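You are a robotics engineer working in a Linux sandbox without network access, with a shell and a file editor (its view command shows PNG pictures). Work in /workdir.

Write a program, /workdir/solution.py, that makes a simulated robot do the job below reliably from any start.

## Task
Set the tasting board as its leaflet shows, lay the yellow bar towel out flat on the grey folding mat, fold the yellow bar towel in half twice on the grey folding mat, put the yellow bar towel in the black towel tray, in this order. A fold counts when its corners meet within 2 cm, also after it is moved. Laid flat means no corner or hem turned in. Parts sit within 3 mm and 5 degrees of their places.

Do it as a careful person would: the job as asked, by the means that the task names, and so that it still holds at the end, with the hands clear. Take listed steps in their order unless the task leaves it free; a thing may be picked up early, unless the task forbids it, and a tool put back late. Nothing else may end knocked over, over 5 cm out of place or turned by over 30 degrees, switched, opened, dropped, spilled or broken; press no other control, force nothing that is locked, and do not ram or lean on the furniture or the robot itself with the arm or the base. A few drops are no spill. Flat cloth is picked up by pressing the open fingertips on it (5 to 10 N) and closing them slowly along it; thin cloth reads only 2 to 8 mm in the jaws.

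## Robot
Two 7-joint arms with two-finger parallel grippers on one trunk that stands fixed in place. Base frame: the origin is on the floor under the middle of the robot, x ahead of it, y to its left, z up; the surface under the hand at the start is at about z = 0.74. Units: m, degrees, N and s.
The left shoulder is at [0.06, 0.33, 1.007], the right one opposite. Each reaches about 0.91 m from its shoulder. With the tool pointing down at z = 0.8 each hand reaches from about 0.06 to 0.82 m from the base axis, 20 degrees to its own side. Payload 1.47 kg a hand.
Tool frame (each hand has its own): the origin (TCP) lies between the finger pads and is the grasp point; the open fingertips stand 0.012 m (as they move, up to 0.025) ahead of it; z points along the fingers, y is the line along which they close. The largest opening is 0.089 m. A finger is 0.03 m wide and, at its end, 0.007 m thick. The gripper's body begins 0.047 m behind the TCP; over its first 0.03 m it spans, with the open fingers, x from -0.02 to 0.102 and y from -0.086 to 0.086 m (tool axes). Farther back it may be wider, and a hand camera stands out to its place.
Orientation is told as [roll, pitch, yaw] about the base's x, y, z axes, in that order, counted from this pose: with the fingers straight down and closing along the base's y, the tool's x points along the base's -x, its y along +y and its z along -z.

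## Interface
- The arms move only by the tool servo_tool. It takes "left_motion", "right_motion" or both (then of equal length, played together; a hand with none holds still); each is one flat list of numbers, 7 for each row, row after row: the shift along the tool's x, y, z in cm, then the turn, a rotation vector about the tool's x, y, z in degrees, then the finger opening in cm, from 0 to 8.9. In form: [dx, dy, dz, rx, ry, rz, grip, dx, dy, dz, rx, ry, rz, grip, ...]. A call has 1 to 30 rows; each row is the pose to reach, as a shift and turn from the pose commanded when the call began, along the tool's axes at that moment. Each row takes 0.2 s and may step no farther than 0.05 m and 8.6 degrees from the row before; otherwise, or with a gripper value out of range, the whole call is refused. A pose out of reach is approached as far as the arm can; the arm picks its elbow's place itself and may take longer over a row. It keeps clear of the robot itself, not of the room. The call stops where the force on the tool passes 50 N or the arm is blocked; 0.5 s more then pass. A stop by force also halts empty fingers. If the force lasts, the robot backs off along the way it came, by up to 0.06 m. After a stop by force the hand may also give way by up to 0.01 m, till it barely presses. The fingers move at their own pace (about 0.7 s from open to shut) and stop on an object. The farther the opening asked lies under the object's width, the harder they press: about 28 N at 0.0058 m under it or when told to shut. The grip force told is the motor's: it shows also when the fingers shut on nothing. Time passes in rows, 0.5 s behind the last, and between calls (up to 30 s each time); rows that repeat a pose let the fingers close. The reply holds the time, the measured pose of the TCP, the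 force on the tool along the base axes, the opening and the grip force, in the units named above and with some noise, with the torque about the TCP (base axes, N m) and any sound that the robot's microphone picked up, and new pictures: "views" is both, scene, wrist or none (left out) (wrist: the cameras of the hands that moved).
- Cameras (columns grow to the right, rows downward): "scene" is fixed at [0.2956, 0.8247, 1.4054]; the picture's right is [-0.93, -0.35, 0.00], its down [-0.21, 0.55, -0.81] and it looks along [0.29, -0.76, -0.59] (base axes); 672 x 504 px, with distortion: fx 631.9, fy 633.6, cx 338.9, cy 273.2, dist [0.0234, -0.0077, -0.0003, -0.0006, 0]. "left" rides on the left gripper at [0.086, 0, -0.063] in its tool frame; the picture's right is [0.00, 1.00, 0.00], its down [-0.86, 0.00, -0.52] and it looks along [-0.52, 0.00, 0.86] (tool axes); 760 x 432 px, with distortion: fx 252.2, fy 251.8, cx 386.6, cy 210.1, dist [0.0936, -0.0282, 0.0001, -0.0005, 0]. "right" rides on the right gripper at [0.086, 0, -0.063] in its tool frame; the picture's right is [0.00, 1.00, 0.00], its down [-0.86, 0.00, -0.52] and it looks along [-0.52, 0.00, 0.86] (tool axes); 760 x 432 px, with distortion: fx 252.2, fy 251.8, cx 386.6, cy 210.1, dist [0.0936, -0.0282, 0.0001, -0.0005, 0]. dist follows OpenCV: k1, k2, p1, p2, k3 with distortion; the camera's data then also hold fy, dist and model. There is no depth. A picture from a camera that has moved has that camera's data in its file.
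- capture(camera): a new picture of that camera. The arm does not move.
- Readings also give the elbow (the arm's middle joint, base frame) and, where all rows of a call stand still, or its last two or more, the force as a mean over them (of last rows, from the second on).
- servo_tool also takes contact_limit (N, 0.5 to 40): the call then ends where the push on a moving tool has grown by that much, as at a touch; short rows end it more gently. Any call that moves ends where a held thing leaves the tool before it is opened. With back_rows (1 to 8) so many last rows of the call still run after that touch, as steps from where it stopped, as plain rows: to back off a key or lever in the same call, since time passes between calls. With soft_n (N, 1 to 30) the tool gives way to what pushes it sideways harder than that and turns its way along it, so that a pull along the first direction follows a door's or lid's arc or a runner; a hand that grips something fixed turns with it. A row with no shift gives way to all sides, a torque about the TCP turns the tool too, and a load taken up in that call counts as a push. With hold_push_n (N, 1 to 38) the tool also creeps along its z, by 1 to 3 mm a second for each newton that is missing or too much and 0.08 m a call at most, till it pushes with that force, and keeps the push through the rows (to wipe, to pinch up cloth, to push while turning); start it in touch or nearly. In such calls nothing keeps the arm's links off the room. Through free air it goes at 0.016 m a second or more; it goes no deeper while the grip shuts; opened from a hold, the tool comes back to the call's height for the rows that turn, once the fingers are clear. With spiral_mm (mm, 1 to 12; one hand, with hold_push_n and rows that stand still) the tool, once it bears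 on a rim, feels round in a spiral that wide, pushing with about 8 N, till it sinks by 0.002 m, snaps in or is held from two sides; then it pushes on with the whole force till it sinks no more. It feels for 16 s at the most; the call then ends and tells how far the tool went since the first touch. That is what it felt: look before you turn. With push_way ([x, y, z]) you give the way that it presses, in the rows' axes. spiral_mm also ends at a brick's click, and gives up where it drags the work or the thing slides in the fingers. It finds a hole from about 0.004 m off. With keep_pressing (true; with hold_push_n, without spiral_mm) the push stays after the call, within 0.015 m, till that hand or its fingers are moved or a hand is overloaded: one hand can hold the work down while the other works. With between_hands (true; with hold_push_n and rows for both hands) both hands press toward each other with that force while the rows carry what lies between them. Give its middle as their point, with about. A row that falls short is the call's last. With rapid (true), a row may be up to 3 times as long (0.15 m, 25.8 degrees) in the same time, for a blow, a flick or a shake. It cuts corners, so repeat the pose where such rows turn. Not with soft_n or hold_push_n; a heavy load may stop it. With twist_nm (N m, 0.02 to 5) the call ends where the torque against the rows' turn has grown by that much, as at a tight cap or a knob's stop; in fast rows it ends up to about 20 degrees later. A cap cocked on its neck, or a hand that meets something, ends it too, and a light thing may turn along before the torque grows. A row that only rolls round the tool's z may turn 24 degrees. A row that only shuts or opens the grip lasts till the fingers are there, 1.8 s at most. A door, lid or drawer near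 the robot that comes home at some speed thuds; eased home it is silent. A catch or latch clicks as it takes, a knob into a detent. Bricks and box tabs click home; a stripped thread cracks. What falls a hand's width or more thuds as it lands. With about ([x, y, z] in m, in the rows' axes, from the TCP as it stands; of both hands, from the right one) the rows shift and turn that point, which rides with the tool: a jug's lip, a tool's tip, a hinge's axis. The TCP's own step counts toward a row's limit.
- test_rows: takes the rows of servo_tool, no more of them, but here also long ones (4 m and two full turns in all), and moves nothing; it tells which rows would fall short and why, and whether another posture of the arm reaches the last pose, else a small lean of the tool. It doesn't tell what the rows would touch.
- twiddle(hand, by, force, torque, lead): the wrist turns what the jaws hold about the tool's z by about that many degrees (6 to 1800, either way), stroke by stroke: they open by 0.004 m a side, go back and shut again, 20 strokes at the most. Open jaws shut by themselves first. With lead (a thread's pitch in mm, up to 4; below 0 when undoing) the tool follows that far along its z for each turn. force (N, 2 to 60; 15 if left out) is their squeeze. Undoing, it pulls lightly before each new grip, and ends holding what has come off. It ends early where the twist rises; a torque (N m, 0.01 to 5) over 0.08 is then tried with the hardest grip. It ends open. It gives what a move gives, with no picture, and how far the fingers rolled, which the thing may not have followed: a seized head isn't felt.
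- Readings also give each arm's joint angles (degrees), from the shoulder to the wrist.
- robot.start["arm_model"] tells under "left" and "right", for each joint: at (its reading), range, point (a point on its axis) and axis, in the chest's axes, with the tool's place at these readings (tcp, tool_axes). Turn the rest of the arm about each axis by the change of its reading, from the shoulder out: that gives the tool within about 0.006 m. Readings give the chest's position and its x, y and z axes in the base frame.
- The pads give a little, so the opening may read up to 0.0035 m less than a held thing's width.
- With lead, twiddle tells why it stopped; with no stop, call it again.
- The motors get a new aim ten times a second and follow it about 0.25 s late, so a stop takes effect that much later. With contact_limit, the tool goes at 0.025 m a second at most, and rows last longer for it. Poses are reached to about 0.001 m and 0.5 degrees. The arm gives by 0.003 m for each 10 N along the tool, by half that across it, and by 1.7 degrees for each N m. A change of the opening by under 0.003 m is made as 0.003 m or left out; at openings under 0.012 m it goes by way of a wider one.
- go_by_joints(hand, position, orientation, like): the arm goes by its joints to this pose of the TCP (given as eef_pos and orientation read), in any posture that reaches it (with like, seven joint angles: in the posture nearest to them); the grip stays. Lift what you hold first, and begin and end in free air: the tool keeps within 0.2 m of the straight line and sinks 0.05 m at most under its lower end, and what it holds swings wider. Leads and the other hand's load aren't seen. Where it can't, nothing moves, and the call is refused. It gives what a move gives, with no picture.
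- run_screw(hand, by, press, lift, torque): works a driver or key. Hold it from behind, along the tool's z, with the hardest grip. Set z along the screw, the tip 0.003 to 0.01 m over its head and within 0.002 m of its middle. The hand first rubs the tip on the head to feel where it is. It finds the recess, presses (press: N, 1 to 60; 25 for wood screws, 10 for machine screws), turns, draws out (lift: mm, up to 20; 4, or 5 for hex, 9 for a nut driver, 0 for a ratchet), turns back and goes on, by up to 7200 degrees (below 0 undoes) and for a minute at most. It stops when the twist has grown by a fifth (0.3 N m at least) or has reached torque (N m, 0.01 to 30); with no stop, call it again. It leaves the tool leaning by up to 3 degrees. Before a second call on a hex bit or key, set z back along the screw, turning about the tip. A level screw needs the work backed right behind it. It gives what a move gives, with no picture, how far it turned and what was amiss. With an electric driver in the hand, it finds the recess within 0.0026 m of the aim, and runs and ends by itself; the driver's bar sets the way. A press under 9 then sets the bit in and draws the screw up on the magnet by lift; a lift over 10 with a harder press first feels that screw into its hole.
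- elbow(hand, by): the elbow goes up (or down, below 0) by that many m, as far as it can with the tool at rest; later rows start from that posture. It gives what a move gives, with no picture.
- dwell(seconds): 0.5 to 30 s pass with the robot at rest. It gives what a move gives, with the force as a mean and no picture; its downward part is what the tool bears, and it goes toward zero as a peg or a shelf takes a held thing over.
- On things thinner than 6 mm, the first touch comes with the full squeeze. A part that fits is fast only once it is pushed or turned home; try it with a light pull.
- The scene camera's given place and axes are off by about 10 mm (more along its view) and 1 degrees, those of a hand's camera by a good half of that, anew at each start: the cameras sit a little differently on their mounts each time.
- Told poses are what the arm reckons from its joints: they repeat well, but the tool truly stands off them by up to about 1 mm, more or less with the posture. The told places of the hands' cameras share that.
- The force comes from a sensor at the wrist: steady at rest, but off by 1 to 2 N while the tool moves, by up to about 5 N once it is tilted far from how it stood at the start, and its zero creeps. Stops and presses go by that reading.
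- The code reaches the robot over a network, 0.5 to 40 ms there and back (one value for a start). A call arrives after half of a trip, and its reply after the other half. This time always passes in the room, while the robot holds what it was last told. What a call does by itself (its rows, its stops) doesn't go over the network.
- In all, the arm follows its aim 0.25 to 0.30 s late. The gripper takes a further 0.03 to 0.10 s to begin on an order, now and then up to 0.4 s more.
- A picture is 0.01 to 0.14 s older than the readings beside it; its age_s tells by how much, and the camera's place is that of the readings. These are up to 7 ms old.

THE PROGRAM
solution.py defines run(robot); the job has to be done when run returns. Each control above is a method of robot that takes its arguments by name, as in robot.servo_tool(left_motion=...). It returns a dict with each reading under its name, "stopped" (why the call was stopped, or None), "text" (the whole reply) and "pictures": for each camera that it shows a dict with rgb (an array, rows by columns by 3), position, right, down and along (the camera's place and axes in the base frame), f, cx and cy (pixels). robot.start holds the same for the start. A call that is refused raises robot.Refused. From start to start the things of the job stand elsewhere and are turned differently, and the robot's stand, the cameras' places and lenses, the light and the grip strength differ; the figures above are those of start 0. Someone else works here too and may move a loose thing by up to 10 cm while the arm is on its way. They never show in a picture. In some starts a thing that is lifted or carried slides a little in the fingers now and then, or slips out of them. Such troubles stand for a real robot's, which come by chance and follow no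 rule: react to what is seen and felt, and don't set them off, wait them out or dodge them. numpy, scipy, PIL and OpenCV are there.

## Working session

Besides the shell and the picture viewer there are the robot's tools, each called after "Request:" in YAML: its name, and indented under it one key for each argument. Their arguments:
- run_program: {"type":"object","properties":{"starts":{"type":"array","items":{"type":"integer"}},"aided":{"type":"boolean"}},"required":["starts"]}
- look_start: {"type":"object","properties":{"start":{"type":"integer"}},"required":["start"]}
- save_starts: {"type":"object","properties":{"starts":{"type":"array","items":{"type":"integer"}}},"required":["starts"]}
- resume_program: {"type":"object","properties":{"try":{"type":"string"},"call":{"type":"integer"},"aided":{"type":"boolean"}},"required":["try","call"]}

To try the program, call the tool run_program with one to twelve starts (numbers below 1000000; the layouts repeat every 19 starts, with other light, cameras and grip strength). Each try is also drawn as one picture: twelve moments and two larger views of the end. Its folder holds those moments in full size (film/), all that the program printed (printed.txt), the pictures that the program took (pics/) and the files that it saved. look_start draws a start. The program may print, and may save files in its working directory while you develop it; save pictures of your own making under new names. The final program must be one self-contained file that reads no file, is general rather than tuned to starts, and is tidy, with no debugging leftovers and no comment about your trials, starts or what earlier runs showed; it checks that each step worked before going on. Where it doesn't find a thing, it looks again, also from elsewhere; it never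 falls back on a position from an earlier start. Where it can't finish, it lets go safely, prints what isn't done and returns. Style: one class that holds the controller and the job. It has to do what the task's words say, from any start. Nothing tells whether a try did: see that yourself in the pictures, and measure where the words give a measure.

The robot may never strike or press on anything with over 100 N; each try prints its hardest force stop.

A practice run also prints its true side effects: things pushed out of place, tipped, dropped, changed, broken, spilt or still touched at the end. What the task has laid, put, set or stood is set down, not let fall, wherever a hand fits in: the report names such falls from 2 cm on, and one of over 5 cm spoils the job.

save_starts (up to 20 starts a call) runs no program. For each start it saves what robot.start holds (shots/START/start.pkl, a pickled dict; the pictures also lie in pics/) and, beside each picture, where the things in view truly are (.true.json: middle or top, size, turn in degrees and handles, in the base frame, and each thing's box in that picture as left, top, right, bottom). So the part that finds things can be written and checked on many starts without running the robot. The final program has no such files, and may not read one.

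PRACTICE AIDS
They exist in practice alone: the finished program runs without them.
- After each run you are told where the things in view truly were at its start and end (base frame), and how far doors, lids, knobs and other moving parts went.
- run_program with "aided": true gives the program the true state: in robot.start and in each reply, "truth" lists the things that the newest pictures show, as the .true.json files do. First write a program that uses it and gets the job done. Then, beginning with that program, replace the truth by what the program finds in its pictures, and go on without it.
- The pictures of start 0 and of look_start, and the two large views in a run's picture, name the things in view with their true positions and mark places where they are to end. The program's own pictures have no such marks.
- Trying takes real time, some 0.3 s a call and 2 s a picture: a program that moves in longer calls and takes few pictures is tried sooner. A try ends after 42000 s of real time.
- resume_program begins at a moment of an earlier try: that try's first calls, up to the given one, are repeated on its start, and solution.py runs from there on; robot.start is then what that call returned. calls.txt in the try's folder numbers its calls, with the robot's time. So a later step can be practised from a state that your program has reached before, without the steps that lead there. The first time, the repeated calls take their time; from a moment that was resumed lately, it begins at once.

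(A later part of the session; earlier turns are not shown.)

```bash
cd /workdir && cat src/50_cloth.py src/60_towel.py src/90_run.py
```

```text
    # ------------------------------------------------------------------ seeing the towel

    def chart(self, view, height=0.003):
        """The towel as a view shows it, seen from above: maps of cloth, stripe and what is shown, and its outline."""
        def blur(image, size):
            return cv2.GaussianBlur(image.astype(np.float32), (0, 0), size / CELL)

        things = self.others() + [({'solids': [block(0.13, 0.055, 0, 0.024)]}, self.board)]
        shown = self.level(view, view['free'] & ~self.shadow(view, things, 0), TOWEL_AREA, height, CELL) > 0.99
        red, green, blue = cv2.split(self.level(view, view['image'], TOWEL_AREA, height, CELL))
        tint = blur((1.8 * green - 0.8 * red - blue) / (red + green + 20), 0.001) * (red > 0.9 * green) * shown
        yellow = ramp(tint / np.maximum(ndimage.maximum_filter(blur(tint, 0.003), 21), 0.11), 0.25, 0.75)
        core = ndimage.binary_opening(yellow > 0.9, iterations=2)
        near = blur(core, 0.008)
        light = np.minimum(*(colour * near / (blur(colour * core, 0.008) + 1e-3) for colour in (red, green)))
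        stripe = ramp(light, 0.8, 0.96) * (1 - yellow) * (near > 0.03) * shown
        labels, count = ndimage.label(ndimage.binary_closing(yellow + stripe > 0.5, iterations=2))
        inside = ndimage.binary_erosion(labels, iterations=3) & (stripe > 0.8)
        sizes = np.minimum(*(ndimage.sum(part, labels, range(1, count + 1)) * CELL ** 2 for part in (core, 6 * inside)))
        if not count or sizes.max() < 0.002:
            return None
        cloth = ndimage.binary_fill_holes(labels == sizes.argmax() + 1)
        rim, clear = cloth & ~ndimage.binary_erosion(cloth), ndimage.binary_erosion(shown, iterations=2)
        return {'cloth': cloth, 'stripe': np.float32(stripe * cloth), 'area': cloth.sum() * CELL ** 2,
                'rim': self.places(rim), 'free rim': self.places(rim & clear), 'middle': self.places(cloth).mean(0),
                'whole': clear[rim].mean() > 0.97}

    @staticmethod
    def places(mask):
        return np.argwhere(mask) * CELL + np.array(TOWEL_AREA)[:, 0]

    def read(self, chart, layer, points):
        return self.sample(chart[layer], ((points - np.array(TOWEL_AREA)[:, 0]) / CELL)[..., ::-1])

    def corners(self, chart):
        """The towel's own corners that lie open, told from folds by how the stripes end; the surest first.

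        Each has its tip, the headings of its long and short hem, and a score.
        """
        def mean(layer, start, end, offsets):
            return np.max([self.read(chart, layer, ends[:, None] + np.linspace((start, v), (end, v), 7) @ axes).mean(1)
                           for v in offsets], 0)

        stripe = cv2.GaussianBlur(chart['stripe'], (0, 0), 1.5)
        slope = (cv2.Sobel(stripe, -1, 0, 1) + 1j * cv2.Sobel(stripe, -1, 1, 0)) ** 2
        grain = np.degrees(np.angle(-ndimage.gaussian_filter(slope, 4)))[stripe > 0.7] / 2
        longs = np.tile(np.r_[grain, grain + 180], 2)
        shorts = longs + np.repeat((90, -90), len(longs) // 2)
        axes = np.stack([unit(longs).T, unit(shorts).T], 1)
        ends = np.tile(self.places(stripe > 0.7), (4, 1)) - 0.022 * axes[:, 0]
        if not len(ends):
            return []
        scores = np.prod([ramp(mean(layer, *lines), wrong, right) for layer, wrong, right, *lines in CORNER], 0)
        beyond = mean('cloth', -0.016, -0.008, [0, 0.02]), mean('cloth', 0.005, 0.05, [-0.032])
        scores *= 1 - 0.7 * abs(beyond[0] - beyond[1])
        corners = []
        while scores.max() > 0.2:
            i = scores.argmax()
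            near = norm(ends - ends[i], axis=1) < 0.03
            tip = ends[near & (scores > 0.8 * scores[i]) & ((axes * axes[i]).sum((1, 2)) > 1.8)].mean(0) - 0.0145 * axes[i, 1]
            on_top = min(beyond[0][i], beyond[1][i]) > 0.5
            corners.append({'tip': tip if on_top else self.tip(chart, tip, (longs[i] + shorts[i]) / 2, 0.025),
                            'long': longs[i], 'short': shorts[i], 'score': scores[i], 'on top': on_top})
            scores[near] = 0
        return corners

    @staticmethod
    def tip(chart, near, inward, radius):
        """The point of the outline near a place that stands out farthest against a heading."""
        rim = chart['rim'][norm(chart['rim'] - near, axis=1) < radius]
        if not len(rim):
            return near
        depth = rim @ unit(inward)
        return rim[depth < depth.min() + 0.002].mean(0) - 0.002 * unit(inward)

    @staticmethod
    def edge(chart, near, inward):
        """Where the outline crosses a heading within 3 cm of a place."""
        depth, aside = ((chart['free rim'] - near) @ unit(way) for way in (inward, inward + 90))
        depth = depth[(abs(depth) < 0.03) & (abs(aside) < 0.015)]
        if len(depth) < 4:
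            raise Mishap('the towel is not where it was')
        return near + (np.median(depth) - CELL / 2) * unit(inward)

    def end(self, chart, corner, inset):
        """The point of the short edge at a corner that lies that far from the long hem."""
        along = 0.03 * unit(corner['long'])
        hem = self.edge(chart, corner['tip'] + along, corner['short'])
        return self.edge(chart, hem - along + inset * unit(corner['short']), corner['long'])

    def peak(self, chart, inward):
        """The outline's foremost point against a heading, as a corner, with how much blunter than square it is."""
        tip = self.tip(chart, chart['middle'], inward, 1)
        blunt = np.ptp(chart['rim'][(chart['rim'] - tip) @ unit(inward) < 0.01] @ unit(inward + 90)) / 2 - 0.01
        return {'tip': tip, 'long': inward + 45, 'short': inward - 45, 'blunt': blunt,
                'score': ramp(blunt, 0.06, 0), 'on top': False}

    def quad(self, chart):
        """The four corners of the outline: near left, far left, far right, near right."""
        turn = wrap(cv2.minAreaRect(chart['rim'].astype(np.float32))[2], 90)
        corners = [self.peak(chart, turn + inward) for inward in (-45, -135, 135, 45)]
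        for i, corner in enumerate(corners):
            sides = sorted((corners[k]['tip'] - corner['tip'] for k in (i - 1, i - 3)), key=norm)
            corner.update(short=heading(sides[0]), long=heading(sides[1]), score=max(corner['score'], 0.6))
        return corners

    def likely_corners(self, chart):
        """The corners that show as such, and the points of the outline, which may be corners that are rolled up."""
        if min(abs(self.misfit(chart, *sides)).max() for sides in ((BREADTH, LENGTH), (LENGTH, BREADTH))) < 0.05:
            return self.quad(chart)
        corners = [{**corner, 'score': corner['score'] ** (4 if corner['on top'] else 0.6)} for corner in self.corners(chart)]
        corners = [corner for corner in corners if corner['score'] > 0.66]
        for peak in sorted((self.peak(chart, inward) for inward in range(0, 360, 10)), key=lambda peak: peak['blunt']):
            if all(norm(peak['tip'] - corner['tip']) > 0.05 for corner in corners):
                known = any(norm(peak['tip'] - tip) < 0.045 for tip in self.laid_corners)
                peak['score'] *= 0.9 if known else 0.4
                corners += [peak, {**peak, 'long': peak['short'], 'short': peak['long']}]
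        return corners

    def misfit(self, chart, breadth, length):
        """How far the outline's sides and area are from those of a rectangle that lies across the robot's front."""
        tips = np.array([corner['tip'] for corner in self.quad(chart)])
        sides = norm(tips - np.roll(tips, -1, 0), axis=1)
        bulge = (chart['area'] - cv2.contourArea(tips.astype(np.float32))) / length
        return np.r_[sides - (breadth, length, breadth, length), bulge]

    def see_close(self, hand, height=0.003):
        """Chart what the hand's camera shows of the towel."""
        chart = self.chart(self.look(hand), height)
        if chart is None:
            raise Mishap('the towel is not where it was')
        return chart

    def look_down(self, hand, xy, height=1.1):
        """A view from above of a place, with the other hand out of the way."""
        offset = xy - (0.1, 0) - SHOULDER[hand]
        over = aim(SHOULDER[hand] + offset * min(1, 0.68 / norm(offset)), height, 180 * SIDE[hand], (25, 0))
        self.travel({**REST, hand: over}, grip=OPEN)
        return self.look(hand)

    def see_towel(self, near, height=0.003):
        """Chart the whole towel. It is looked for near a place first, then all over the table."""
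        for place in (near, *(self.mat[:2, 3] + shift for shift in ((0.2, 0), (0, 0), (0.15, -0.25), (0.15, 0.3)))):
            for _ in range(3):
                chart = self.chart(self.look_down(RIGHT if place[1] < 0.1 else LEFT, place), height)
                if chart is None:
                    break
                if chart['whole'] or norm(chart['middle'] - place) < 0.03:
                    return chart
                place = chart['middle']
        raise RuntimeError('cannot find the towel')

    def see_tray(self, views):
        pose = self.find_flat(views, TRAY, 0.3)
        self.tray = self.tray if pose is None else pose
        return pose is not None

    def calibrate_right(self):
        """Fit the right hand's camera to the board and the mat, as the left one has found them."""
        views = []
        for *shift, yaw, lean in ((0.1, 0.06, -90, 0), (0.08, -0.05, -180, 20), (0.12, 0.14, -180, 25), (0.1, -0.08, -270, 0)):
            self.travel({**REST, RIGHT: aim(self.mat[:2, 3] + shift, 1.07, yaw, (lean, 0))}, grip=OPEN)
            views.append(self.look(RIGHT))
        lines = [carry(pose, line) for shape, pose in ((BOARD, self.board), (MAT, self.mat)) for line in shape['lines']]
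        self.calibrate(views, {'solids': [], 'step': 0.006, 'lines': lines}, np.eye(4), np.zeros(6))

    # ------------------------------------------------------------------ handling cloth

    def holds(self, hand):
        return self.grip[hand] == 0 and self.width(hand) > 0.0008

    def clear_way(self, hand):
        self.travel({other: REST[other] for other in HANDS if other != hand})

    def hover(self, spots, width, clear=0.93):
        """Bring hands over their (place, yaw), at a height for a close look."""
        if not self.travel({hand: aim(xy, 0.86, yaw) for hand, (xy, yaw) in spots.items()}, clear, width):
            raise Mishap('a hand does not reach the towel')

    def touch_down(self, spots, width):
        """Set the fingertips of each hand on the cloth at its (place, yaw)."""
        def fingers(hand, up):
            return aim(spots[hand][0], TABLE + tip_length(width) + up, spots[hand][1])

        self.move({hand: [fingers(hand, 0.06), fingers(hand, 0.025)] for hand in spots}, grip=width)
        for hand in spots:
            if norm(self.pose(hand)[:2] - spots[hand][0]) > 0.005 or not self.feel(hand, fingers(hand, -0.01), 2):
                raise Mishap('a hand does not reach the towel')

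    def work_fingers(self, outward, widths, **options):
        """Take the fingers through some openings. Toward a hand's heading, only the finger on that side moves."""
        self.play({hand: [(self.shifted(hand, (0, 0) if way is None else (width - widths[0]) / 2 * unit(way)), width)
                          for width in widths] for hand, way in outward.items()}, **options)

    def gather(self, spots, span, force, outward=None):
        """Press the open fingertips on the cloth and close them slowly along it."""
        self.touch_down(spots, span)
        self.work_fingers(dict.fromkeys(spots, outward), (span, *np.linspace(span, 0.013, int(span / 0.007)), 0, 0, 0),
                          hold_push_n=force)
        self.move({hand: [self.shifted(hand, up=0.008)] for hand in spots}, rest=1)
        self.note('gather', [round(self.width(hand) * 1000, 1) for hand in spots])
        return min(map(self.width, spots))

    def pinch(self, hand, edge, inward, yaw, depth, force):
        """Pin the cloth with one fingertip, that deep inside an edge, and sweep the edge up to it with the other."""
        span = depth + 0.01
        return self.gather({hand: (edge + (depth - span / 2) * unit(inward), yaw)}, span, force, inward + 180)

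    def release(self, outward, span=0.05):
        """Open toward each hand's heading, so that the pinched cloth springs flat, and rise."""
        self.work_fingers(outward, (0, *np.linspace(0.013, span, 4), span, span))
        self.move({hand: [self.shifted(hand, up=0.08)] for hand in outward}, pace=0.02)

    def sweep(self, ways, **options):
        """Move hands that hold the towel. If one loses it they go on; False once neither has it."""
        for _ in range(3):
            if self.move(ways, **options) or not any(map(self.holds, ways)):
                break
            lead = next(iter(ways))
            last = np.argmin([norm(pose[:3] - self.told[lead][:3]) for pose in ways[lead]])
            ways = {hand: way[min(last + 1, len(way) - 1):] for hand, way in ways.items()}
        return any(map(self.holds, ways))

    def let_go(self):
        """Set down whatever the hands hold, and draw them back."""
        for hand in HANDS:
            if self.holds(hand) or (self.held and hand == LEFT):
                self.go(hand, aim(self.told[hand], max(min(self.told[hand][2], 0.87), 0.78), self.told[hand][3]), pace=0.02)
                self.feel(hand, aim(self.told[hand], 0.76, self.told[hand][3]), 2)
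                self.go(hand, grip=0.06, rest=4)
        self.held = None
        self.travel(REST)

    # ------------------------------------------------------------------ laying the towel out

    def board_end(self):
        """How far to the right the board reaches."""
        return carry(self.board, rectangle(0.1275, 0.0525, 0))[:, 1].min()

    def towel_place(self):
        """The middle of the open towel's place on the mat, clear of the board."""
        x, y = self.mat[:2, 3]
        return vec(x, np.clip(self.board_end() - 0.235, y - 0.038, y))

    def make_room(self):
        """Nudge the board to the left, by less than 5 cm, if it covers the towel's place on the mat."""
        shift = min(self.mat[1, 3] + 0.225 - self.board_end(), 0.044)
        if shift < 0.03:
            return
        way = 90 + wrap(heading(self.board[:2, 0]) - 90, 180)
        end = self.board[:2, 3] - 0.1275 * unit(way)

        def fingers(past, z):
            return aim(end + (past - 0.02) * unit(way), z, way, 20 * unit(way))

        self.travel({**REST, LEFT: fingers(-0.03, 0.88)}, grip=0.06)
        if self.fit_board([self.look(LEFT)], slide=4):
            end = self.board[:2, 3] - 0.1275 * unit(way)
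            self.go(LEFT, fingers(-0.015, TABLE + 0.0285), pace=0.02)
            self.feel(LEFT, fingers(shift, TABLE + 0.0285), 15)
            self.go(LEFT, fingers(-0.015, 0.79), fingers(-0.015, 0.9))
        self.set_board()

    def has_room(self, hand, xy, spare=0.0):
        """Whether the hand can pinch at this place, clear of the tray and the board."""
< truncated lines 267-325 >
...ir[second]['tip']
        away = unit(heading(line))
        self.clear_way(first)
        self.take_corner(first, pair[first], plan['yaws'][first][0])
        taken = self.shifted(first)
        if norm(line) < 0.25:
            self.go(first, aim(taken[:2] + 0.02 * away, 0.78, taken[3], -30 * away))
        else:
            self.go(first, self.shifted(first, plan['draw'], 0.015), pace=0.015)
        try:
            self.take_corner(second, {**pair[second], 'tip': pair[second]['tip'] + plan['draw']},
                             plan['yaws'][second][0], 0.03 + 0.7 * norm(plan['draw']))
        except Mishap:
            self.travel({second: REST[second]})
            self.go(first, taken, pace=0.015)
            self.release({first: diagonal(pair[first]) + 180})
            raise

    def tauten(self, hang, gap):
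        """Draw the hands apart till the hem between them pulls. Returns the gap at which it is just slack."""
        def pull():
            return (self.reading['right_force'][1] - self.reading['left_force'][1]) / 2

        slack = pull()
        while gap < LENGTH + 0.03 and all(map(self.holds, HANDS)) and pull() - slack < 0.7:
            gap += 0.006
            self.move({hand: [hang(hand, gap)] for hand in HANDS}, rest=2)
        self.note('taut', gap, pull() - slack)
        return gap - 0.002 - 0.002 * np.clip(pull() - slack, 0, 4)

    def spread(self, yaws, hem):
        """Lift the towel by what the hands hold till it hangs free, and draw it down flat toward the robot."""
        def station(hand, gap, share):
            """A hand's pose on the slope, from 1 at its top to 0 at its end."""
            x, y = self.towel_place()
            if hem == 'long':
                drop, lean, end = 0.255, 28, (x - 0.11, y)
            else:
                drop, lean, end = 0.38, 60, (max(0.28, x - 0.15), min(y + 0.05, -0.13))
            back, up, lean = (np.interp(share, (0, 0.1, 0.8, 0.95, 1), values) for values in (
                (0, 0.03, drop - 0.025, drop + 0.06, drop + 0.06), (0.008, 0.025, drop - 0.035, drop + 0.01, drop + 0.03),
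                (0, 0, 0.9 * lean, lean, lean)))
            inward = 12 * (hem == 'short') * min(1, 5 * up)
            return aim(vec(*end) + (back, SIDE[hand] * gap / 2), 0.766 + up, yaws[hand], (lean, -SIDE[hand] * inward))

        def lift(hand, share, rise):
            start, end = self.told[hand], station(hand, gap, 1)
            pose = start + (end - start) * (share, share, rise, share, rise, share)
            if len(yaws) == 2:
                line = self.told[LEFT][:2] - self.told[RIGHT][:2]
                turned = unit(heading(line) + share * wrap(90 - heading(line))) * (norm(line) + share * (gap - norm(line)))
                pose[:2] += SIDE[hand] / 2 * (turned - (1 - share) * line - share * vec(0, gap))
            return pose

        gap = 0.2 if hem == 'short' else min(norm(self.told[LEFT][:2] - self.told[RIGHT][:2]), 0.35)
        course = (0, 0.2), (0.15, 0.65), (0.4, 0.85), (0.7, 0.95), (1, 1)
        if not self.sweep({hand: [lift(hand, *knot) for knot in course] for hand in yaws}, pace=0.03, rest=4):
            return
        if all(map(self.holds, HANDS)):
            gap = self.tauten(lambda hand, gap: station(hand, gap, 1), gap)
            hem = 'long' if gap > 0.32 else 'short'
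        if self.sweep({hand: [station(hand, gap, share) for share in (1, 0.95, 0.8, 0.1, 0)] for hand in yaws}, pace=0.03):
            self.release({hand: 135 * SIDE[hand] for hand in yaws if self.holds(hand)})

    def inside(self, chart, hand):
        """The places well inside the outline that a hand can work at; any in its reach if none is clear of things."""
        depth = ndimage.distance_transform_edt(chart['cloth']) * CELL
        places = self.places(depth > min(0.035, 0.7 * depth.max()))[::10]
        places = places[norm(places - SHOULDER[hand], axis=1) < REACH]
        roomy = [self.has_room(hand, place) for place in places]
        return places[roomy] if any(roomy) else places

    def shove(self, chart, hand, tip):
        """Press the open fingertips on the towel, and slide it as it lies till a corner is in the hand's reach."""
        way = heading(SHOULDER[hand] - tip)
        shift = (norm(SHOULDER[hand] - tip) - REACH + 0.015) * unit(way)
        xy = min(self.inside(chart, hand), key=lambda place: norm(place - tip - 0.06 * unit(way)), default=None)
        if xy is None:
            return self.fetch(chart)
        spot = {hand: (xy, easy_yaw(hand, xy) + wrap(way - easy_yaw(hand, xy), 180))}
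        self.clear_way(hand)
        self.hover(spot, 0.06)
        self.touch_down(spot, 0.06)
        self.play(self.steps({hand: [self.told[hand], self.shifted(hand, shift)]}, pace=0.008), hold_push_n=6)
        self.go(hand, self.shifted(hand, up=0.08), pace=0.02)
        self.laid_corners = [corner + shift for corner in self.laid_corners]

    def fetch(self, chart):
        """Pick the towel up anywhere with one hand, and draw it out on the mat."""
        hand = LEFT if chart['middle'][1] > 0 else RIGHT
        places = self.inside(chart, hand)
        if not len(places):
            raise RuntimeError('the towel is out of reach')
        spot = {hand: (places[self.dice.integers(len(places))], 225 * SIDE[hand])}
        self.clear_way(hand)
        self.hover(spot, 0.05)
        self.gather(spot, 0.05, 6)
        self.spread({hand: 225 * SIDE[hand]}, 'short')

    def stroke(self, corner):
        """Stroke a curled corner outward with shut fingers, and press it down."""
        def fingers(depth, up):
            return aim(corner['tip'] + depth * unit(inward), TABLE + tip_length(0) + up, yaw)

        inward = diagonal(corner)
        hand = LEFT if corner['tip'][1] > self.mat[1, 3] else RIGHT
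        yaw = easy_yaw(hand, corner['tip']) + wrap(inward + 90 - easy_yaw(hand, corner['tip']), 180)
        self.travel({**REST, hand: fingers(0.045, 0.06)}, grip=0)
        self.go(hand, fingers(0.045, 0.006), pace=0.02)
        self.go(hand, fingers(0.002, 0.006), pace=0.006)
        self.feel(hand, fingers(0.002, -0.01), 5)
        self.go(hand, self.shifted(hand, up=0.06), pace=0.02)

    def lies_open(self, chart, slack):
        """Whether the whole towel lies along the mat and on it."""
        tips = np.array([(*corner['tip'], TABLE) for corner in self.quad(chart)])
        beyond = abs(carry(np.linalg.inv(self.mat), tips)[:, :2]) - (0.17, 0.245)
        return abs(self.misfit(chart, BREADTH, LENGTH)).max() < slack and beyond.max() < 0.012

    def open_further(self, chart, chance):
        """Take one step toward the open towel; chance is how much the choice of corners is left to the dice."""
        corners = self.likely_corners(chart)
        self.note('corners', [(c['tip'], round(float(c['score']), 2)) for c in corners[:6]])
        pairs = [dict(zip(HANDS, two)) for two in itertools.permutations(corners, 2)]
        plans = [self.pair_plan(pair) for pair in pairs
                 if all(self.has_room(hand, corner['tip'], 0.07) for hand, corner in pair.items())]
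        plan = max(plans, key=lambda plan: plan['worth'] * (1 - chance * self.dice.random()), default={'worth': 0})
        if plan['worth'] < 0.05:
            self.note('fetch')
            return self.fetch(chart)
        self.note('pair', {k: v for k, v in plan.items() if k != 'pair'}, [c['tip'] for c in plan['pair'].values()])
        if plan['short']:
            return self.shove(chart, plan['short'], plan['pair'][plan['short']]['tip'])
        self.take_pair(plan)
        self.spread({hand: plan['yaws'][hand][1] for hand in HANDS}, plan['hem'])
        self.laid_corners = [self.told[hand][:2] for hand in HANDS if plan['pair'][hand]['score'] > 0.6]

    def lay_out(self):
        """Lay the towel out flat on the mat and return its chart."""
        strokes = 0
        for turn in itertools.count():
            chart = self.see_towel(self.towel_place() + (0.12, 0.03))
            curled = [corner for corner in self.quad(chart) if corner['blunt'] > 0.0035]
            self.note('flat?', 'blunt', vec(*[c['blunt'] for c in self.quad(chart)]) * 1000, 'misfit', self.misfit(chart, BREADTH, LENGTH) * 1000)
            if self.lies_open(chart, 0.015) and not curled:
                return chart
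            if turn == 8:
                raise RuntimeError('the towel does not lie flat')
            try:
                if self.lies_open(chart, 0.035) and curled and strokes < 2:
                    strokes += 1
                    for corner in curled:
                        self.stroke(corner)
                else:
                    strokes = 0
                    self.open_further(chart, 0.8 * ramp(turn, 3, 8))
            except Mishap as error:
                self.note('mishap', error)
                self.let_go()

    # ------------------------------------------------------------------ folding and stowing

    def fold_lengthwise(self, chart):
        """Lift the towel's long middle line at both ends, and draw the hanging halves down together."""
        def station(hand, back, up):
            return aim(self.towel_place() + (back, SIDE[hand] * gap / 2), 0.766 + up, 90 * SIDE[hand])

        corners = self.quad(chart)
        ends = {LEFT: corners[:2], RIGHT: corners[2:]}
        middles = {hand: (one['tip'] + other['tip']) / 2 for hand, (one, other) in ends.items()}
        way = heading(middles[LEFT] - middles[RIGHT])

        def spots():
            return {hand: (middles[hand] - 0.022 * SIDE[hand] * unit(way), way - 90 + 90 * SIDE[hand]) for hand in HANDS}

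        self.hover(spots(), OPEN)
        for hand in HANDS:
            close = self.see_close(hand)
            middles[hand] = np.mean([self.end(close, corner, BREADTH / 2) for corner in ends[hand]], 0)
        self.note('middles', middles)
        if self.gather(spots(), 0.05, 6) < 0.0016:
            self.release(dict.fromkeys(HANDS))
            raise Mishap('the middle of the towel is missed')
        gap = norm(self.told[LEFT][:2] - self.told[RIGHT][:2])
        self.sweep({hand: [self.shifted(hand, up=0.12), station(hand, 0.11, 0.146)] for hand in HANDS}, pace=0.02, rest=3)
        slope = (0.1, 0.136), (0, 0.09), (-0.085, 0.03), (-0.11, 0.005)
        self.sweep({hand: [station(hand, *knot) for knot in slope] for hand in HANDS}, pace=0.02, rest=1)
        self.release(dict.fromkeys(HANDS), 0.03)

    def take_end(self, hand, corner, depth, force, least, height=0.006, inset=0.055):
        """Pinch all layers of the folded towel at the short edge beside its hems' corner."""
        inward = corner['long']
        yaw = 180 * SIDE[hand] + wrap(inward + 90, 180)
        self.clear_way(hand)
        for more in (0, 0.005):
            self.hover({hand: (corner['tip'] + inset * unit(corner['short']) + 0.02 * unit(inward), yaw)}, depth + 0.01)
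            edge = self.end(self.see_close(hand, height), corner, inset)
            self.note('end', edge)
            if self.pinch(hand, edge, inward, yaw, depth + more, force) > least:
                return depth + more
            self.feel(hand, self.shifted(hand, up=-0.02), 2.5)
            self.release({hand: inward + 180}, depth)
        raise Mishap('not all layers of the towel are caught')

    def fold_across(self, chart):
        """With the right hand, turn the right end of the halved towel over onto the left one."""
        def over(edge):
            return aim(edge - 0.006 * unit(goal['short']) + (depth + 0.009) * unit(goal['long']), 0.782, goal['long'] - 90)

        _, goal, corner, _ = self.quad(chart)
        depth = self.take_end(RIGHT, corner, 0.048, 7, 0.003)
        start, end = self.told[RIGHT], over(goal['tip'] + 0.055 * unit(goal['short']))
        arch = (0.04, 0.02), (0.35, 0.1), (0.5, 0.112), (0.65, 0.1), (0.93, 0.03), (1, 0.004)
        if not self.sweep({RIGHT: [start + share * (end - start) + (0, 0, up, 0, 0, 0) for share, up in arch]}, pace=0.02):
            raise Mishap('the towel has slipped out')
        edge = self.end(self.see_close(RIGHT, 0.005), goal, 0.055)
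        self.note('landing', edge, (over(edge) - end)[:2] * 1000)
        self.go(RIGHT, over(edge), pace=0.005)
        self.feel(RIGHT, self.shifted(RIGHT, up=-0.03), 2.5)
        self.release({RIGHT: goal['long'] + 180})

    def stow(self, chart):
        """Take the folded towel by its hems, carry it around the board and draw it down into the tray."""
        def station(past, up):
            way = 90 + wrap(heading(self.tray[:2, 1]) - 90, 180)
            return reaching(aim(self.tray[:2, 3] + past * unit(way), 0.766 + up, way + 90))

        def reaching(pose):
            way = pose[:2] - SHOULDER[LEFT]
            lean = np.clip(260 * (norm(way) - REACH + 0.015 + 0.25 * max(pose[2] - 0.9, 0)), 0, 40)
            return aim(pose, pose[2], pose[3], lean * unit(heading(way)))

        corner = self.quad(chart)[1]
        self.see_tray([self.look_down(LEFT, self.tray[:2, 3])])
        drop = LENGTH / 2 - self.take_end(LEFT, corner, 0.06, 8, 0.0062)
        back = unit(corner['long'])
        around = aim((self.board[0, 3] + 0.12, self.board_end() - 0.03), 0.88 + drop, 180)
        self.sweep({LEFT: [self.shifted(LEFT, 0.02 * back, 0.06), self.shifted(LEFT, 0.03 * back, drop + 0.04),
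                           self.shifted(LEFT, 0.03 * back, drop + 0.11), reaching(around), station(-0.18, drop + 0.06)]},
                   pace=0.02, rest=3)
        self.note('tray seen', self.see_tray([self.look(LEFT)]), self.tray[:2, 3])
        slope = (-0.18, drop + 0.05), (-0.14, drop + 0.02), (-0.06, drop - 0.03), (0.02, 0.04), (0.045, 0.018)
        if not self.sweep({LEFT: [station(*knot) for knot in slope]}, pace=0.02, rest=1):
            raise Mishap('the towel has slipped out')
        self.release({LEFT: self.told[LEFT][3] - 90}, 0.06)

    def prepare(self):
        self.make_room()
        for shift in (0, 0.1, -0.1):
            if self.see_tray([self.look_down(LEFT, self.mat[:2, 3] + (0.25, 0.45 + shift))]):
                break
        self.calibrate_right()

    def do_towel(self):
        chart = self.lay_out()
        self.fold_lengthwise(chart)
        chart = self.see_towel(self.towel_place() - (0.06, 0), 0.006)
        self.note('FOLD1', self.misfit(chart, BREADTH / 2, LENGTH) * 1000)
        self.fold_across(chart)
        chart = self.see_towel(chart['middle'] + (0, 0.1), 0.01)
        self.note('FOLD2', self.misfit(chart, BREADTH / 2, LENGTH / 2) * 1000)
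        self.stow(chart)
        chart = self.chart(self.look_down(LEFT, self.tray[:2, 3], 1.0), 0.014)
        self.note('TRAY', self.misfit(chart, BREADTH / 2, LENGTH / 2) * 1000)
        self.travel(REST)
    def run(self):
        try:
            self.travel({RIGHT: REST[RIGHT]})
            self.set_board()
            self.prepare()
            self.do_towel()
        except RuntimeError as error:
            print('Not done:', error)


def run(robot):
    Job(robot).run()
```

```bash
cd /workdir && cat dev/x.py && cat solution.py && cat tmp/x.sh tmp/mk.sh tmp/l.sh
```

```text
# helpers for aided experiments
KNOWN={}
def T(tag='',cam='scene'):
    out=j.robot.r.capture(camera=cam); j.robot.save('capture',{'camera':cam},out)
    for t in out['truth']: KNOWN[t['name']]=t
    t=KNOWN['yellow bar towel']; c=np.array(t['own_corners'])
    d=[norm(c[a]-c[b]) for a,b in ((0,1),(3,2),(0,3),(1,2),(0,2),(1,3))]
    log('#%d %s'%(j.robot.n-1,tag),str(np.round(c*1000).astype(int).tolist()).replace(' ',''),'top',int(t['top_z']*1000),'open',t['lies_open'],'d',*[int(x*1000) for x in d],'w %.1f %.1f'%(j.width(LEFT)*1000,j.width(RIGHT)*1000))
    return c
import glob,os
def pick(first,options):
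    "the option for this run, by the number of run folders"
    n=max(int(os.path.basename(d)[:3]) for d in glob.glob('/workdir/runs/[0-9]*'))
    if not os.path.basename(os.getcwd()).startswith('%03d'%n): n+=1
    P=options[(n-first)%len(options)]; log('P',n,P); return P
import pickle
def restore(run,idx):
    "take over what the job knew at a capture of an earlier try"
    j.__dict__.update(pickle.load(open('/workdir/runs/%s/rec/state_%04d.pkl'%(run,idx),'rb')))
START=int(os.getcwd().split('start')[-1]) if 'start' in os.getcwd() else 0
def quick():
    "to the flat towel, without setting the board"
    j.travel({RIGHT: REST[RIGHT]}); j.survey([]); Job.make_room=lambda s:None; j.prepare()
    return j.lay_out()

def D(tag):
    "corner offsets from their mean"
    out=j.robot.r.capture(camera='scene'); j.robot.save('capture',{'camera':'scene'},out)
    for t in out['truth']: KNOWN[t['name']]=t
    c=np.array(KNOWN['yellow bar towel']['own_corners']); m=c.mean(0); m[2]=c[:,2].min()
    log('#%d %s'%(j.robot.n-1,tag),np.round(m*1000).astype(int),str(np.round((c-m)*1000).astype(int).tolist()).replace(' ',''),'max',int(norm(c[:,None]-c,axis=2).max()*1000),'w %.1f %.1f'%(j.width(LEFT)*1000,j.width(RIGHT)*1000))
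def tilted(edge,inward,yaw,depth,tilt,span,up=0.):
    "fingertips' outer corner that deep inside an edge"
    t=np.radians(tilt); L=tip_length(span)
    return aim(edge+unit(inward)*(depth+.015*np.cos(t)-L*np.sin(t)),TABLE+L*np.cos(t)+.015*np.sin(t)+up,yaw,tilt*unit(inward))

def strip(near=None,h=.006):
    chart=j.see_towel(j.towel_place()-(0.06,0) if near is None else near,h); q=j.quad(chart)
    log('quad',[np.round(c['tip']*1000) for c in q]); return chart,q
def near_yaw(hand,xy,yaw): return easy_yaw(hand,xy)+wrap(yaw-easy_yaw(hand,xy))
def tipped(p,yaw,lean,width=0):
    "the middle of the fingertips at a point"
    pose=aim((0,0),0,yaw,lean); pose[:3]=p-matrix(pose)[:3,2]*tip_length(width); return pose
def lift_loop(hand,K,long,short,inset=.035,depth=.028,lean=30,force=6,thick=.0):
    span=depth+.012; yaw=near_yaw(hand,K,long+180); t=np.radians(lean)
    pin=np.r_[K+(inset-.015*np.cos(t))*unit(long)+depth*unit(short),TABLE+.015*np.sin(t)+thick]
    def A(w,up=0):
        roll=np.degrees(np.arcsin(thick/(max(w,.013)+.007)))
        pose=tipped(pin+(0,0,up),yaw,-lean*unit(long)+roll*unit(short),w); y=matrix(pose)[:3,1]
        pose[:3]-=y*np.sign(y[:2]@unit(short))*w/2; return pose
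    j.travel({**REST,hand:A(span,.08)},grip=span)
    j.go(hand,A(span,.025)); j.feel(hand,A(span,-.02),2); up=j.told[hand][2]-A(span)[2]; log('  touch',up*1000)
    j.play({hand:[(A(w,up),w) for w in (span,span,*np.linspace(span,.013,int(span/.006)),0,0,0)]},hold_push_n=force)
    j.go(hand,j.shifted(hand,up=.008),rest=1)
    return yaw
UP=vec(0,0,1)
def u3(h): return np.r_[unit(h),0]
def clasp(hand,p,u,c,skew=35,near=None):
    "fingertips at p on cloth whose inward way is u and whose closed side lies toward c"
    d=np.radians(skew); z=np.cos(d)*u-np.sin(d)*c; x=-np.cos(d)*c-np.sin(d)*u
    tool=np.eye(4); tool[:3]=np.c_[x,np.cross(z,x),z,p-z*tip_length(0)]
    return unmatrix(tool,easy_yaw(hand,p) if near is None else near)
def scoop(hand,K,long,short,h=.14,down=.06,a=.032,turn=30,skew=35,w=.06,inset=.03,depth=.028,inward=.05,show=True,**kw):
    other=LEFT if hand==RIGHT else RIGHT; L,S=u3(long),u3(short); K3=np.r_[K,TABLE]
    ly=lift_loop(other,K,long,short,inset,depth,**kw); T('pinched',other)
    top=K3+inward*L+.06*S+h*UP
    j.go(other,tipped(K3+.04*L+.045*S+.06*UP,ly,-30*L[:2]),tipped(top,ly,-40*L[:2]),pace=.012,rest=2)
    t=np.radians(turn); u=np.cos(t)*L+np.sin(t)*S; M=top-inset*L-down*UP
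    B=lambda d:clasp(hand,M+d*u,u,UP,skew)
    j.travel({hand:B(-.04)},grip=w)
    T('flap',hand)
    j.go(hand,B(a),pace=.012,rest=1)
    T('astride',hand)
    j.work_fingers({hand:None},(w,.04,.03,.02,.013,0,0,0))
    T('shut',hand)
    j.work_fingers({other:None},(0,.013,.025,.03))
    j.go(other,j.shifted(other,.02*L[:2],.025),j.shifted(other,.09*L[:2],.1),pace=.02); j.travel({other:REST[other]})
    return M+a*u,u
def pitched(hand,p,long,short,beta,skew=35):
    "the cloth hangs from the fingers, swung by beta toward long"
    b=np.radians(beta); return clasp(hand,p,np.sin(b)*u3(long)-np.cos(b)*UP,-u3(short),skew)
def flip(hand,K,long,short,a=.042,b=.075,beta=30,drag=.14,cam=True):
    L,S=u3(long),u3(short); O=np.r_[K,TABLE]+b*S
    P=lambda d,h,be:pitched(hand,O+d*L+h*UP,long,short,be)
    j.go(hand,P(.05,.12,30),P(.02,.16,20),P(.155-drag,.19,20),pace=.015,rest=2)
    c=T('dragged'); F=c[np.argsort(c[:,2])[:2],:2].mean(0); f=(F-K)@unit(long); O=O+((F-K)@unit(short)-.133)*S
    j.go(hand,P(f-.21,.18,0),P(f-.15,.13,0),P(f-.10,.08,-10),P(f-a-.02,.04,-beta),pace=.015,rest=2)
    T('over',hand)
    j.go(hand,P(f-a+.002,.02,-beta),pace=.008,rest=2)
    T('laid',hand)
    unclasp(hand,L); T('free',hand); D('fold2')
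def unclasp(hand,L):
    n=j.told[hand]; y=matrix(n)[:3,1]; y=y*np.sign(y@L)
    j.play({hand:[(n+(*(-y*k/2+L*s),0,0,0),k) for k,s in ((0,0),(.013,.01),(.02,.02),(.02,.03),(.02,.04),(.02,.05))]})
    j.go(hand,j.shifted(hand,.02*L[:2],.08),pace=.015)
import sys; sys.path.insert(0,'/workdir/dev')
import dbg  # afab8387
TEXT=r'''
restore('074_start327',30)
V=pick(76,[dict(depth=.032,thick=.006),dict(depth=.05,thick=.006,down=.045),dict(depth=.034,thick=.009,lean=0)])
K=vec(.357,-.119); long=-86.05; short=long+90
p,u=scoop(LEFT,K,long,short,**{**dict(a=.026,lean=20),**V})
D('held')
O=np.r_[K,TABLE]+.075*u3(short); P=lambda d,h,be:pitched(LEFT,O+d*u3(long)+h*UP,long,short,be)
j.go(LEFT,P(.05,.13,25),P(.08,.2,5),P(.08,.24,0),pace=.015,rest=3); D('hangS')
j.go(LEFT,P(.17,.19,5),P(.12,.14,10),P(.02,.05,25),P(-.01,.025,25),pace=.015,rest=2)
unclasp(LEFT,-u3(long)); T('free',LEFT); D('end')
'''
def run(robot): dbg.trial(robot,TEXT)
# x.sh < trial text : makes solution.py
cd /workdir; { printf "import sys; sys.path.insert(0,'/workdir/dev')\nimport dbg  # %s\nTEXT=r'''\n" "$(cat src/*.py dev/x.py | md5sum | cut -c1-8)"; cat; printf "'''\ndef run(robot): dbg.trial(robot,TEXT)\n"; } > solution.py
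# stub that runs src/ with recording; the checksum tells versions apart
cd /workdir; cat src/*.py > /tmp/m.py; python -m pyflakes /tmp/m.py 2>/dev/null; python -c "exec(open('/tmp/m.py').read())" || exit 1
printf "import sys; sys.path.insert(0,'/workdir/dev')\nimport dbg  # %s\ndef run(robot): dbg.launch(robot)\n" "$(md5sum < /tmp/m.py | cut -c1-8)" > solution.py
# l.sh [n]: the newest n logs, short
cd /workdir; for d in $(ls -d runs/[0-9]* | tail -${1:-1}); do echo "== $d"; grep -v "${X:-look}" $d/log.txt | cut -c1-${W:-200} | sed 's/open [0-9.]* //; s/top //'; done
```

```bash
cd /workdir && sed -n 95,165p src/60_towel.py
```

```text
            self.feel(LEFT, fingers(shift, TABLE + 0.0285), 15)
            self.go(LEFT, fingers(-0.015, 0.79), fingers(-0.015, 0.9))
        self.set_board()

    def has_room(self, hand, xy, spare=0.0):
        """Whether the hand can pinch at this place, clear of the tray and the board."""
        gaps = [(abs(carry(np.linalg.inv(pose), (*xy, TABLE))[:2]) - half).max()
                for pose, half in ((self.tray, (0.12, 0.155)), (self.board, (0.14, 0.08)))]
        return min(gaps) > 0 and 0.17 < norm(xy - SHOULDER[hand]) < REACH + spare and xy[0] > self.mat[0, 3] - 0.19

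    def pair_plan(self, pair):
        """How to lift the towel by two corners, and what that is worth.

        The plan names the hem between them, the hand that goes first, how far it draws the other corner
        into reach, the hand that still falls short if any, and each hand's first and last yaw.
        """
        line = pair[LEFT]['tip'] - pair[RIGHT]['tip']
        swing = wrap(90 - heading(line))
        arms = [np.linspace(SHOULDER[hand], pair[hand]['tip'], 20) for hand in HANDS]
        worth = pair[LEFT]['score'] * pair[RIGHT]['score'] * (1 - abs(swing) / 900) * (abs(swing) < 125)
        worth *= ramp(norm(arms[0][:, None] - arms[1], axis=2).min(), 0.08, 0.14)
        for hem, length, gain in (('long', LENGTH, 3), ('short', BREADTH, 1.2)):
            if all(corner['score'] > 0.4 and abs(wrap(corner[hem] - heading(-SIDE[hand] * line))) < 20
                   for hand, corner in pair.items()):
                worth *= gain if abs(norm(line) - length) < 0.06 else 0.5
        worth *= 0.5 if norm(line) > LENGTH + 0.03 else 1
        hem = 'long' if norm(line) > 0.3 else 'short'
        first, second = sorted(HANDS, key=lambda hand: pair[hand]['tip'][0])
        draws = np.outer(np.arange(0, 0.09 if norm(line) > 0.25 else 0.01, 0.01), SIDE[first] * unit(heading(line)))
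        far = norm(pair[second]['tip'] + draws - SHOULDER[second], axis=1)
        draw = draws[np.maximum(far, REACH - 0.004).argmin()]
        short = first if norm(pair[first]['tip'] - SHOULDER[first]) > REACH else second if far.min() > REACH else None
        yaws = {}
        for hand, corner in pair.items():
            easy = easy_yaw(hand, corner['tip'])
            bend = 90 * np.sign(wrap(corner[hem] - diagonal(corner)))
            turn = swing + wrap(-135 * SIDE[hand] - diagonal(corner) - bend - swing)
            last = min(vec(225, 45)[:1 + (hem == 'long')] * SIDE[hand], key=lambda last: abs(last - turn - easy))
            yaws[hand] = last - turn, last
            worth *= (abs(last - turn - easy) < 160) * (0.93 if bend * SIDE[hand] > 0 else 1)
        return {'worth': worth * (0.8 if short else 1), 'pair': pair, 'hem': hem, 'order': (first, second),
                'draw': draw, 'short': short, 'yaws': yaws}

    def take_corner(self, hand, corner, yaw, slack=0.03):
        """Pinch a corner, after a close look that finds it within some slack of its place."""
        inward = diagonal(corner)
        for depth in (0.036, 0.042):
            self.hover({hand: (corner['tip'] + 0.012 * unit(inward), yaw)}, depth + 0.01, clear=0.93 * (depth < 0.04))
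            chart = self.see_close(hand)
            tips = [self.tip(chart, corner['tip'], inward, slack + 0.02)]
            if corner['on top']:
                tips = [seen['tip'] for seen in self.corners(chart) if abs(wrap(seen['long'] - corner['long'])) < 30]
            tips = [tip for tip in tips if norm(tip - corner['tip']) < slack]
            self.note('corner', hand, corner['tip'], tips)
            if not tips:
                break
            if self.pinch(hand, tips[0], inward, yaw, depth, 5) > 0.0016:
                return
            self.release({hand: inward + 180})
        raise Mishap('a corner of the towel is missed')

    def take_pair(self, plan):
        """Pinch a corner with each hand. The first one makes way for the second, or draws it into reach."""
        pair, (first, second) = plan['pair'], plan['order']
        line = pair[first]['tip'] - pair[second]['tip']
        away = unit(heading(line))
        self.clear_way(first)
        self.take_corner(first, pair[first], plan['yaws'][first][0])
        taken = self.shifted(first)
        if norm(line) < 0.25:
            self.go(first, aim(taken[:2] + 0.02 * away, 0.78, taken[3], -30 * away))
```

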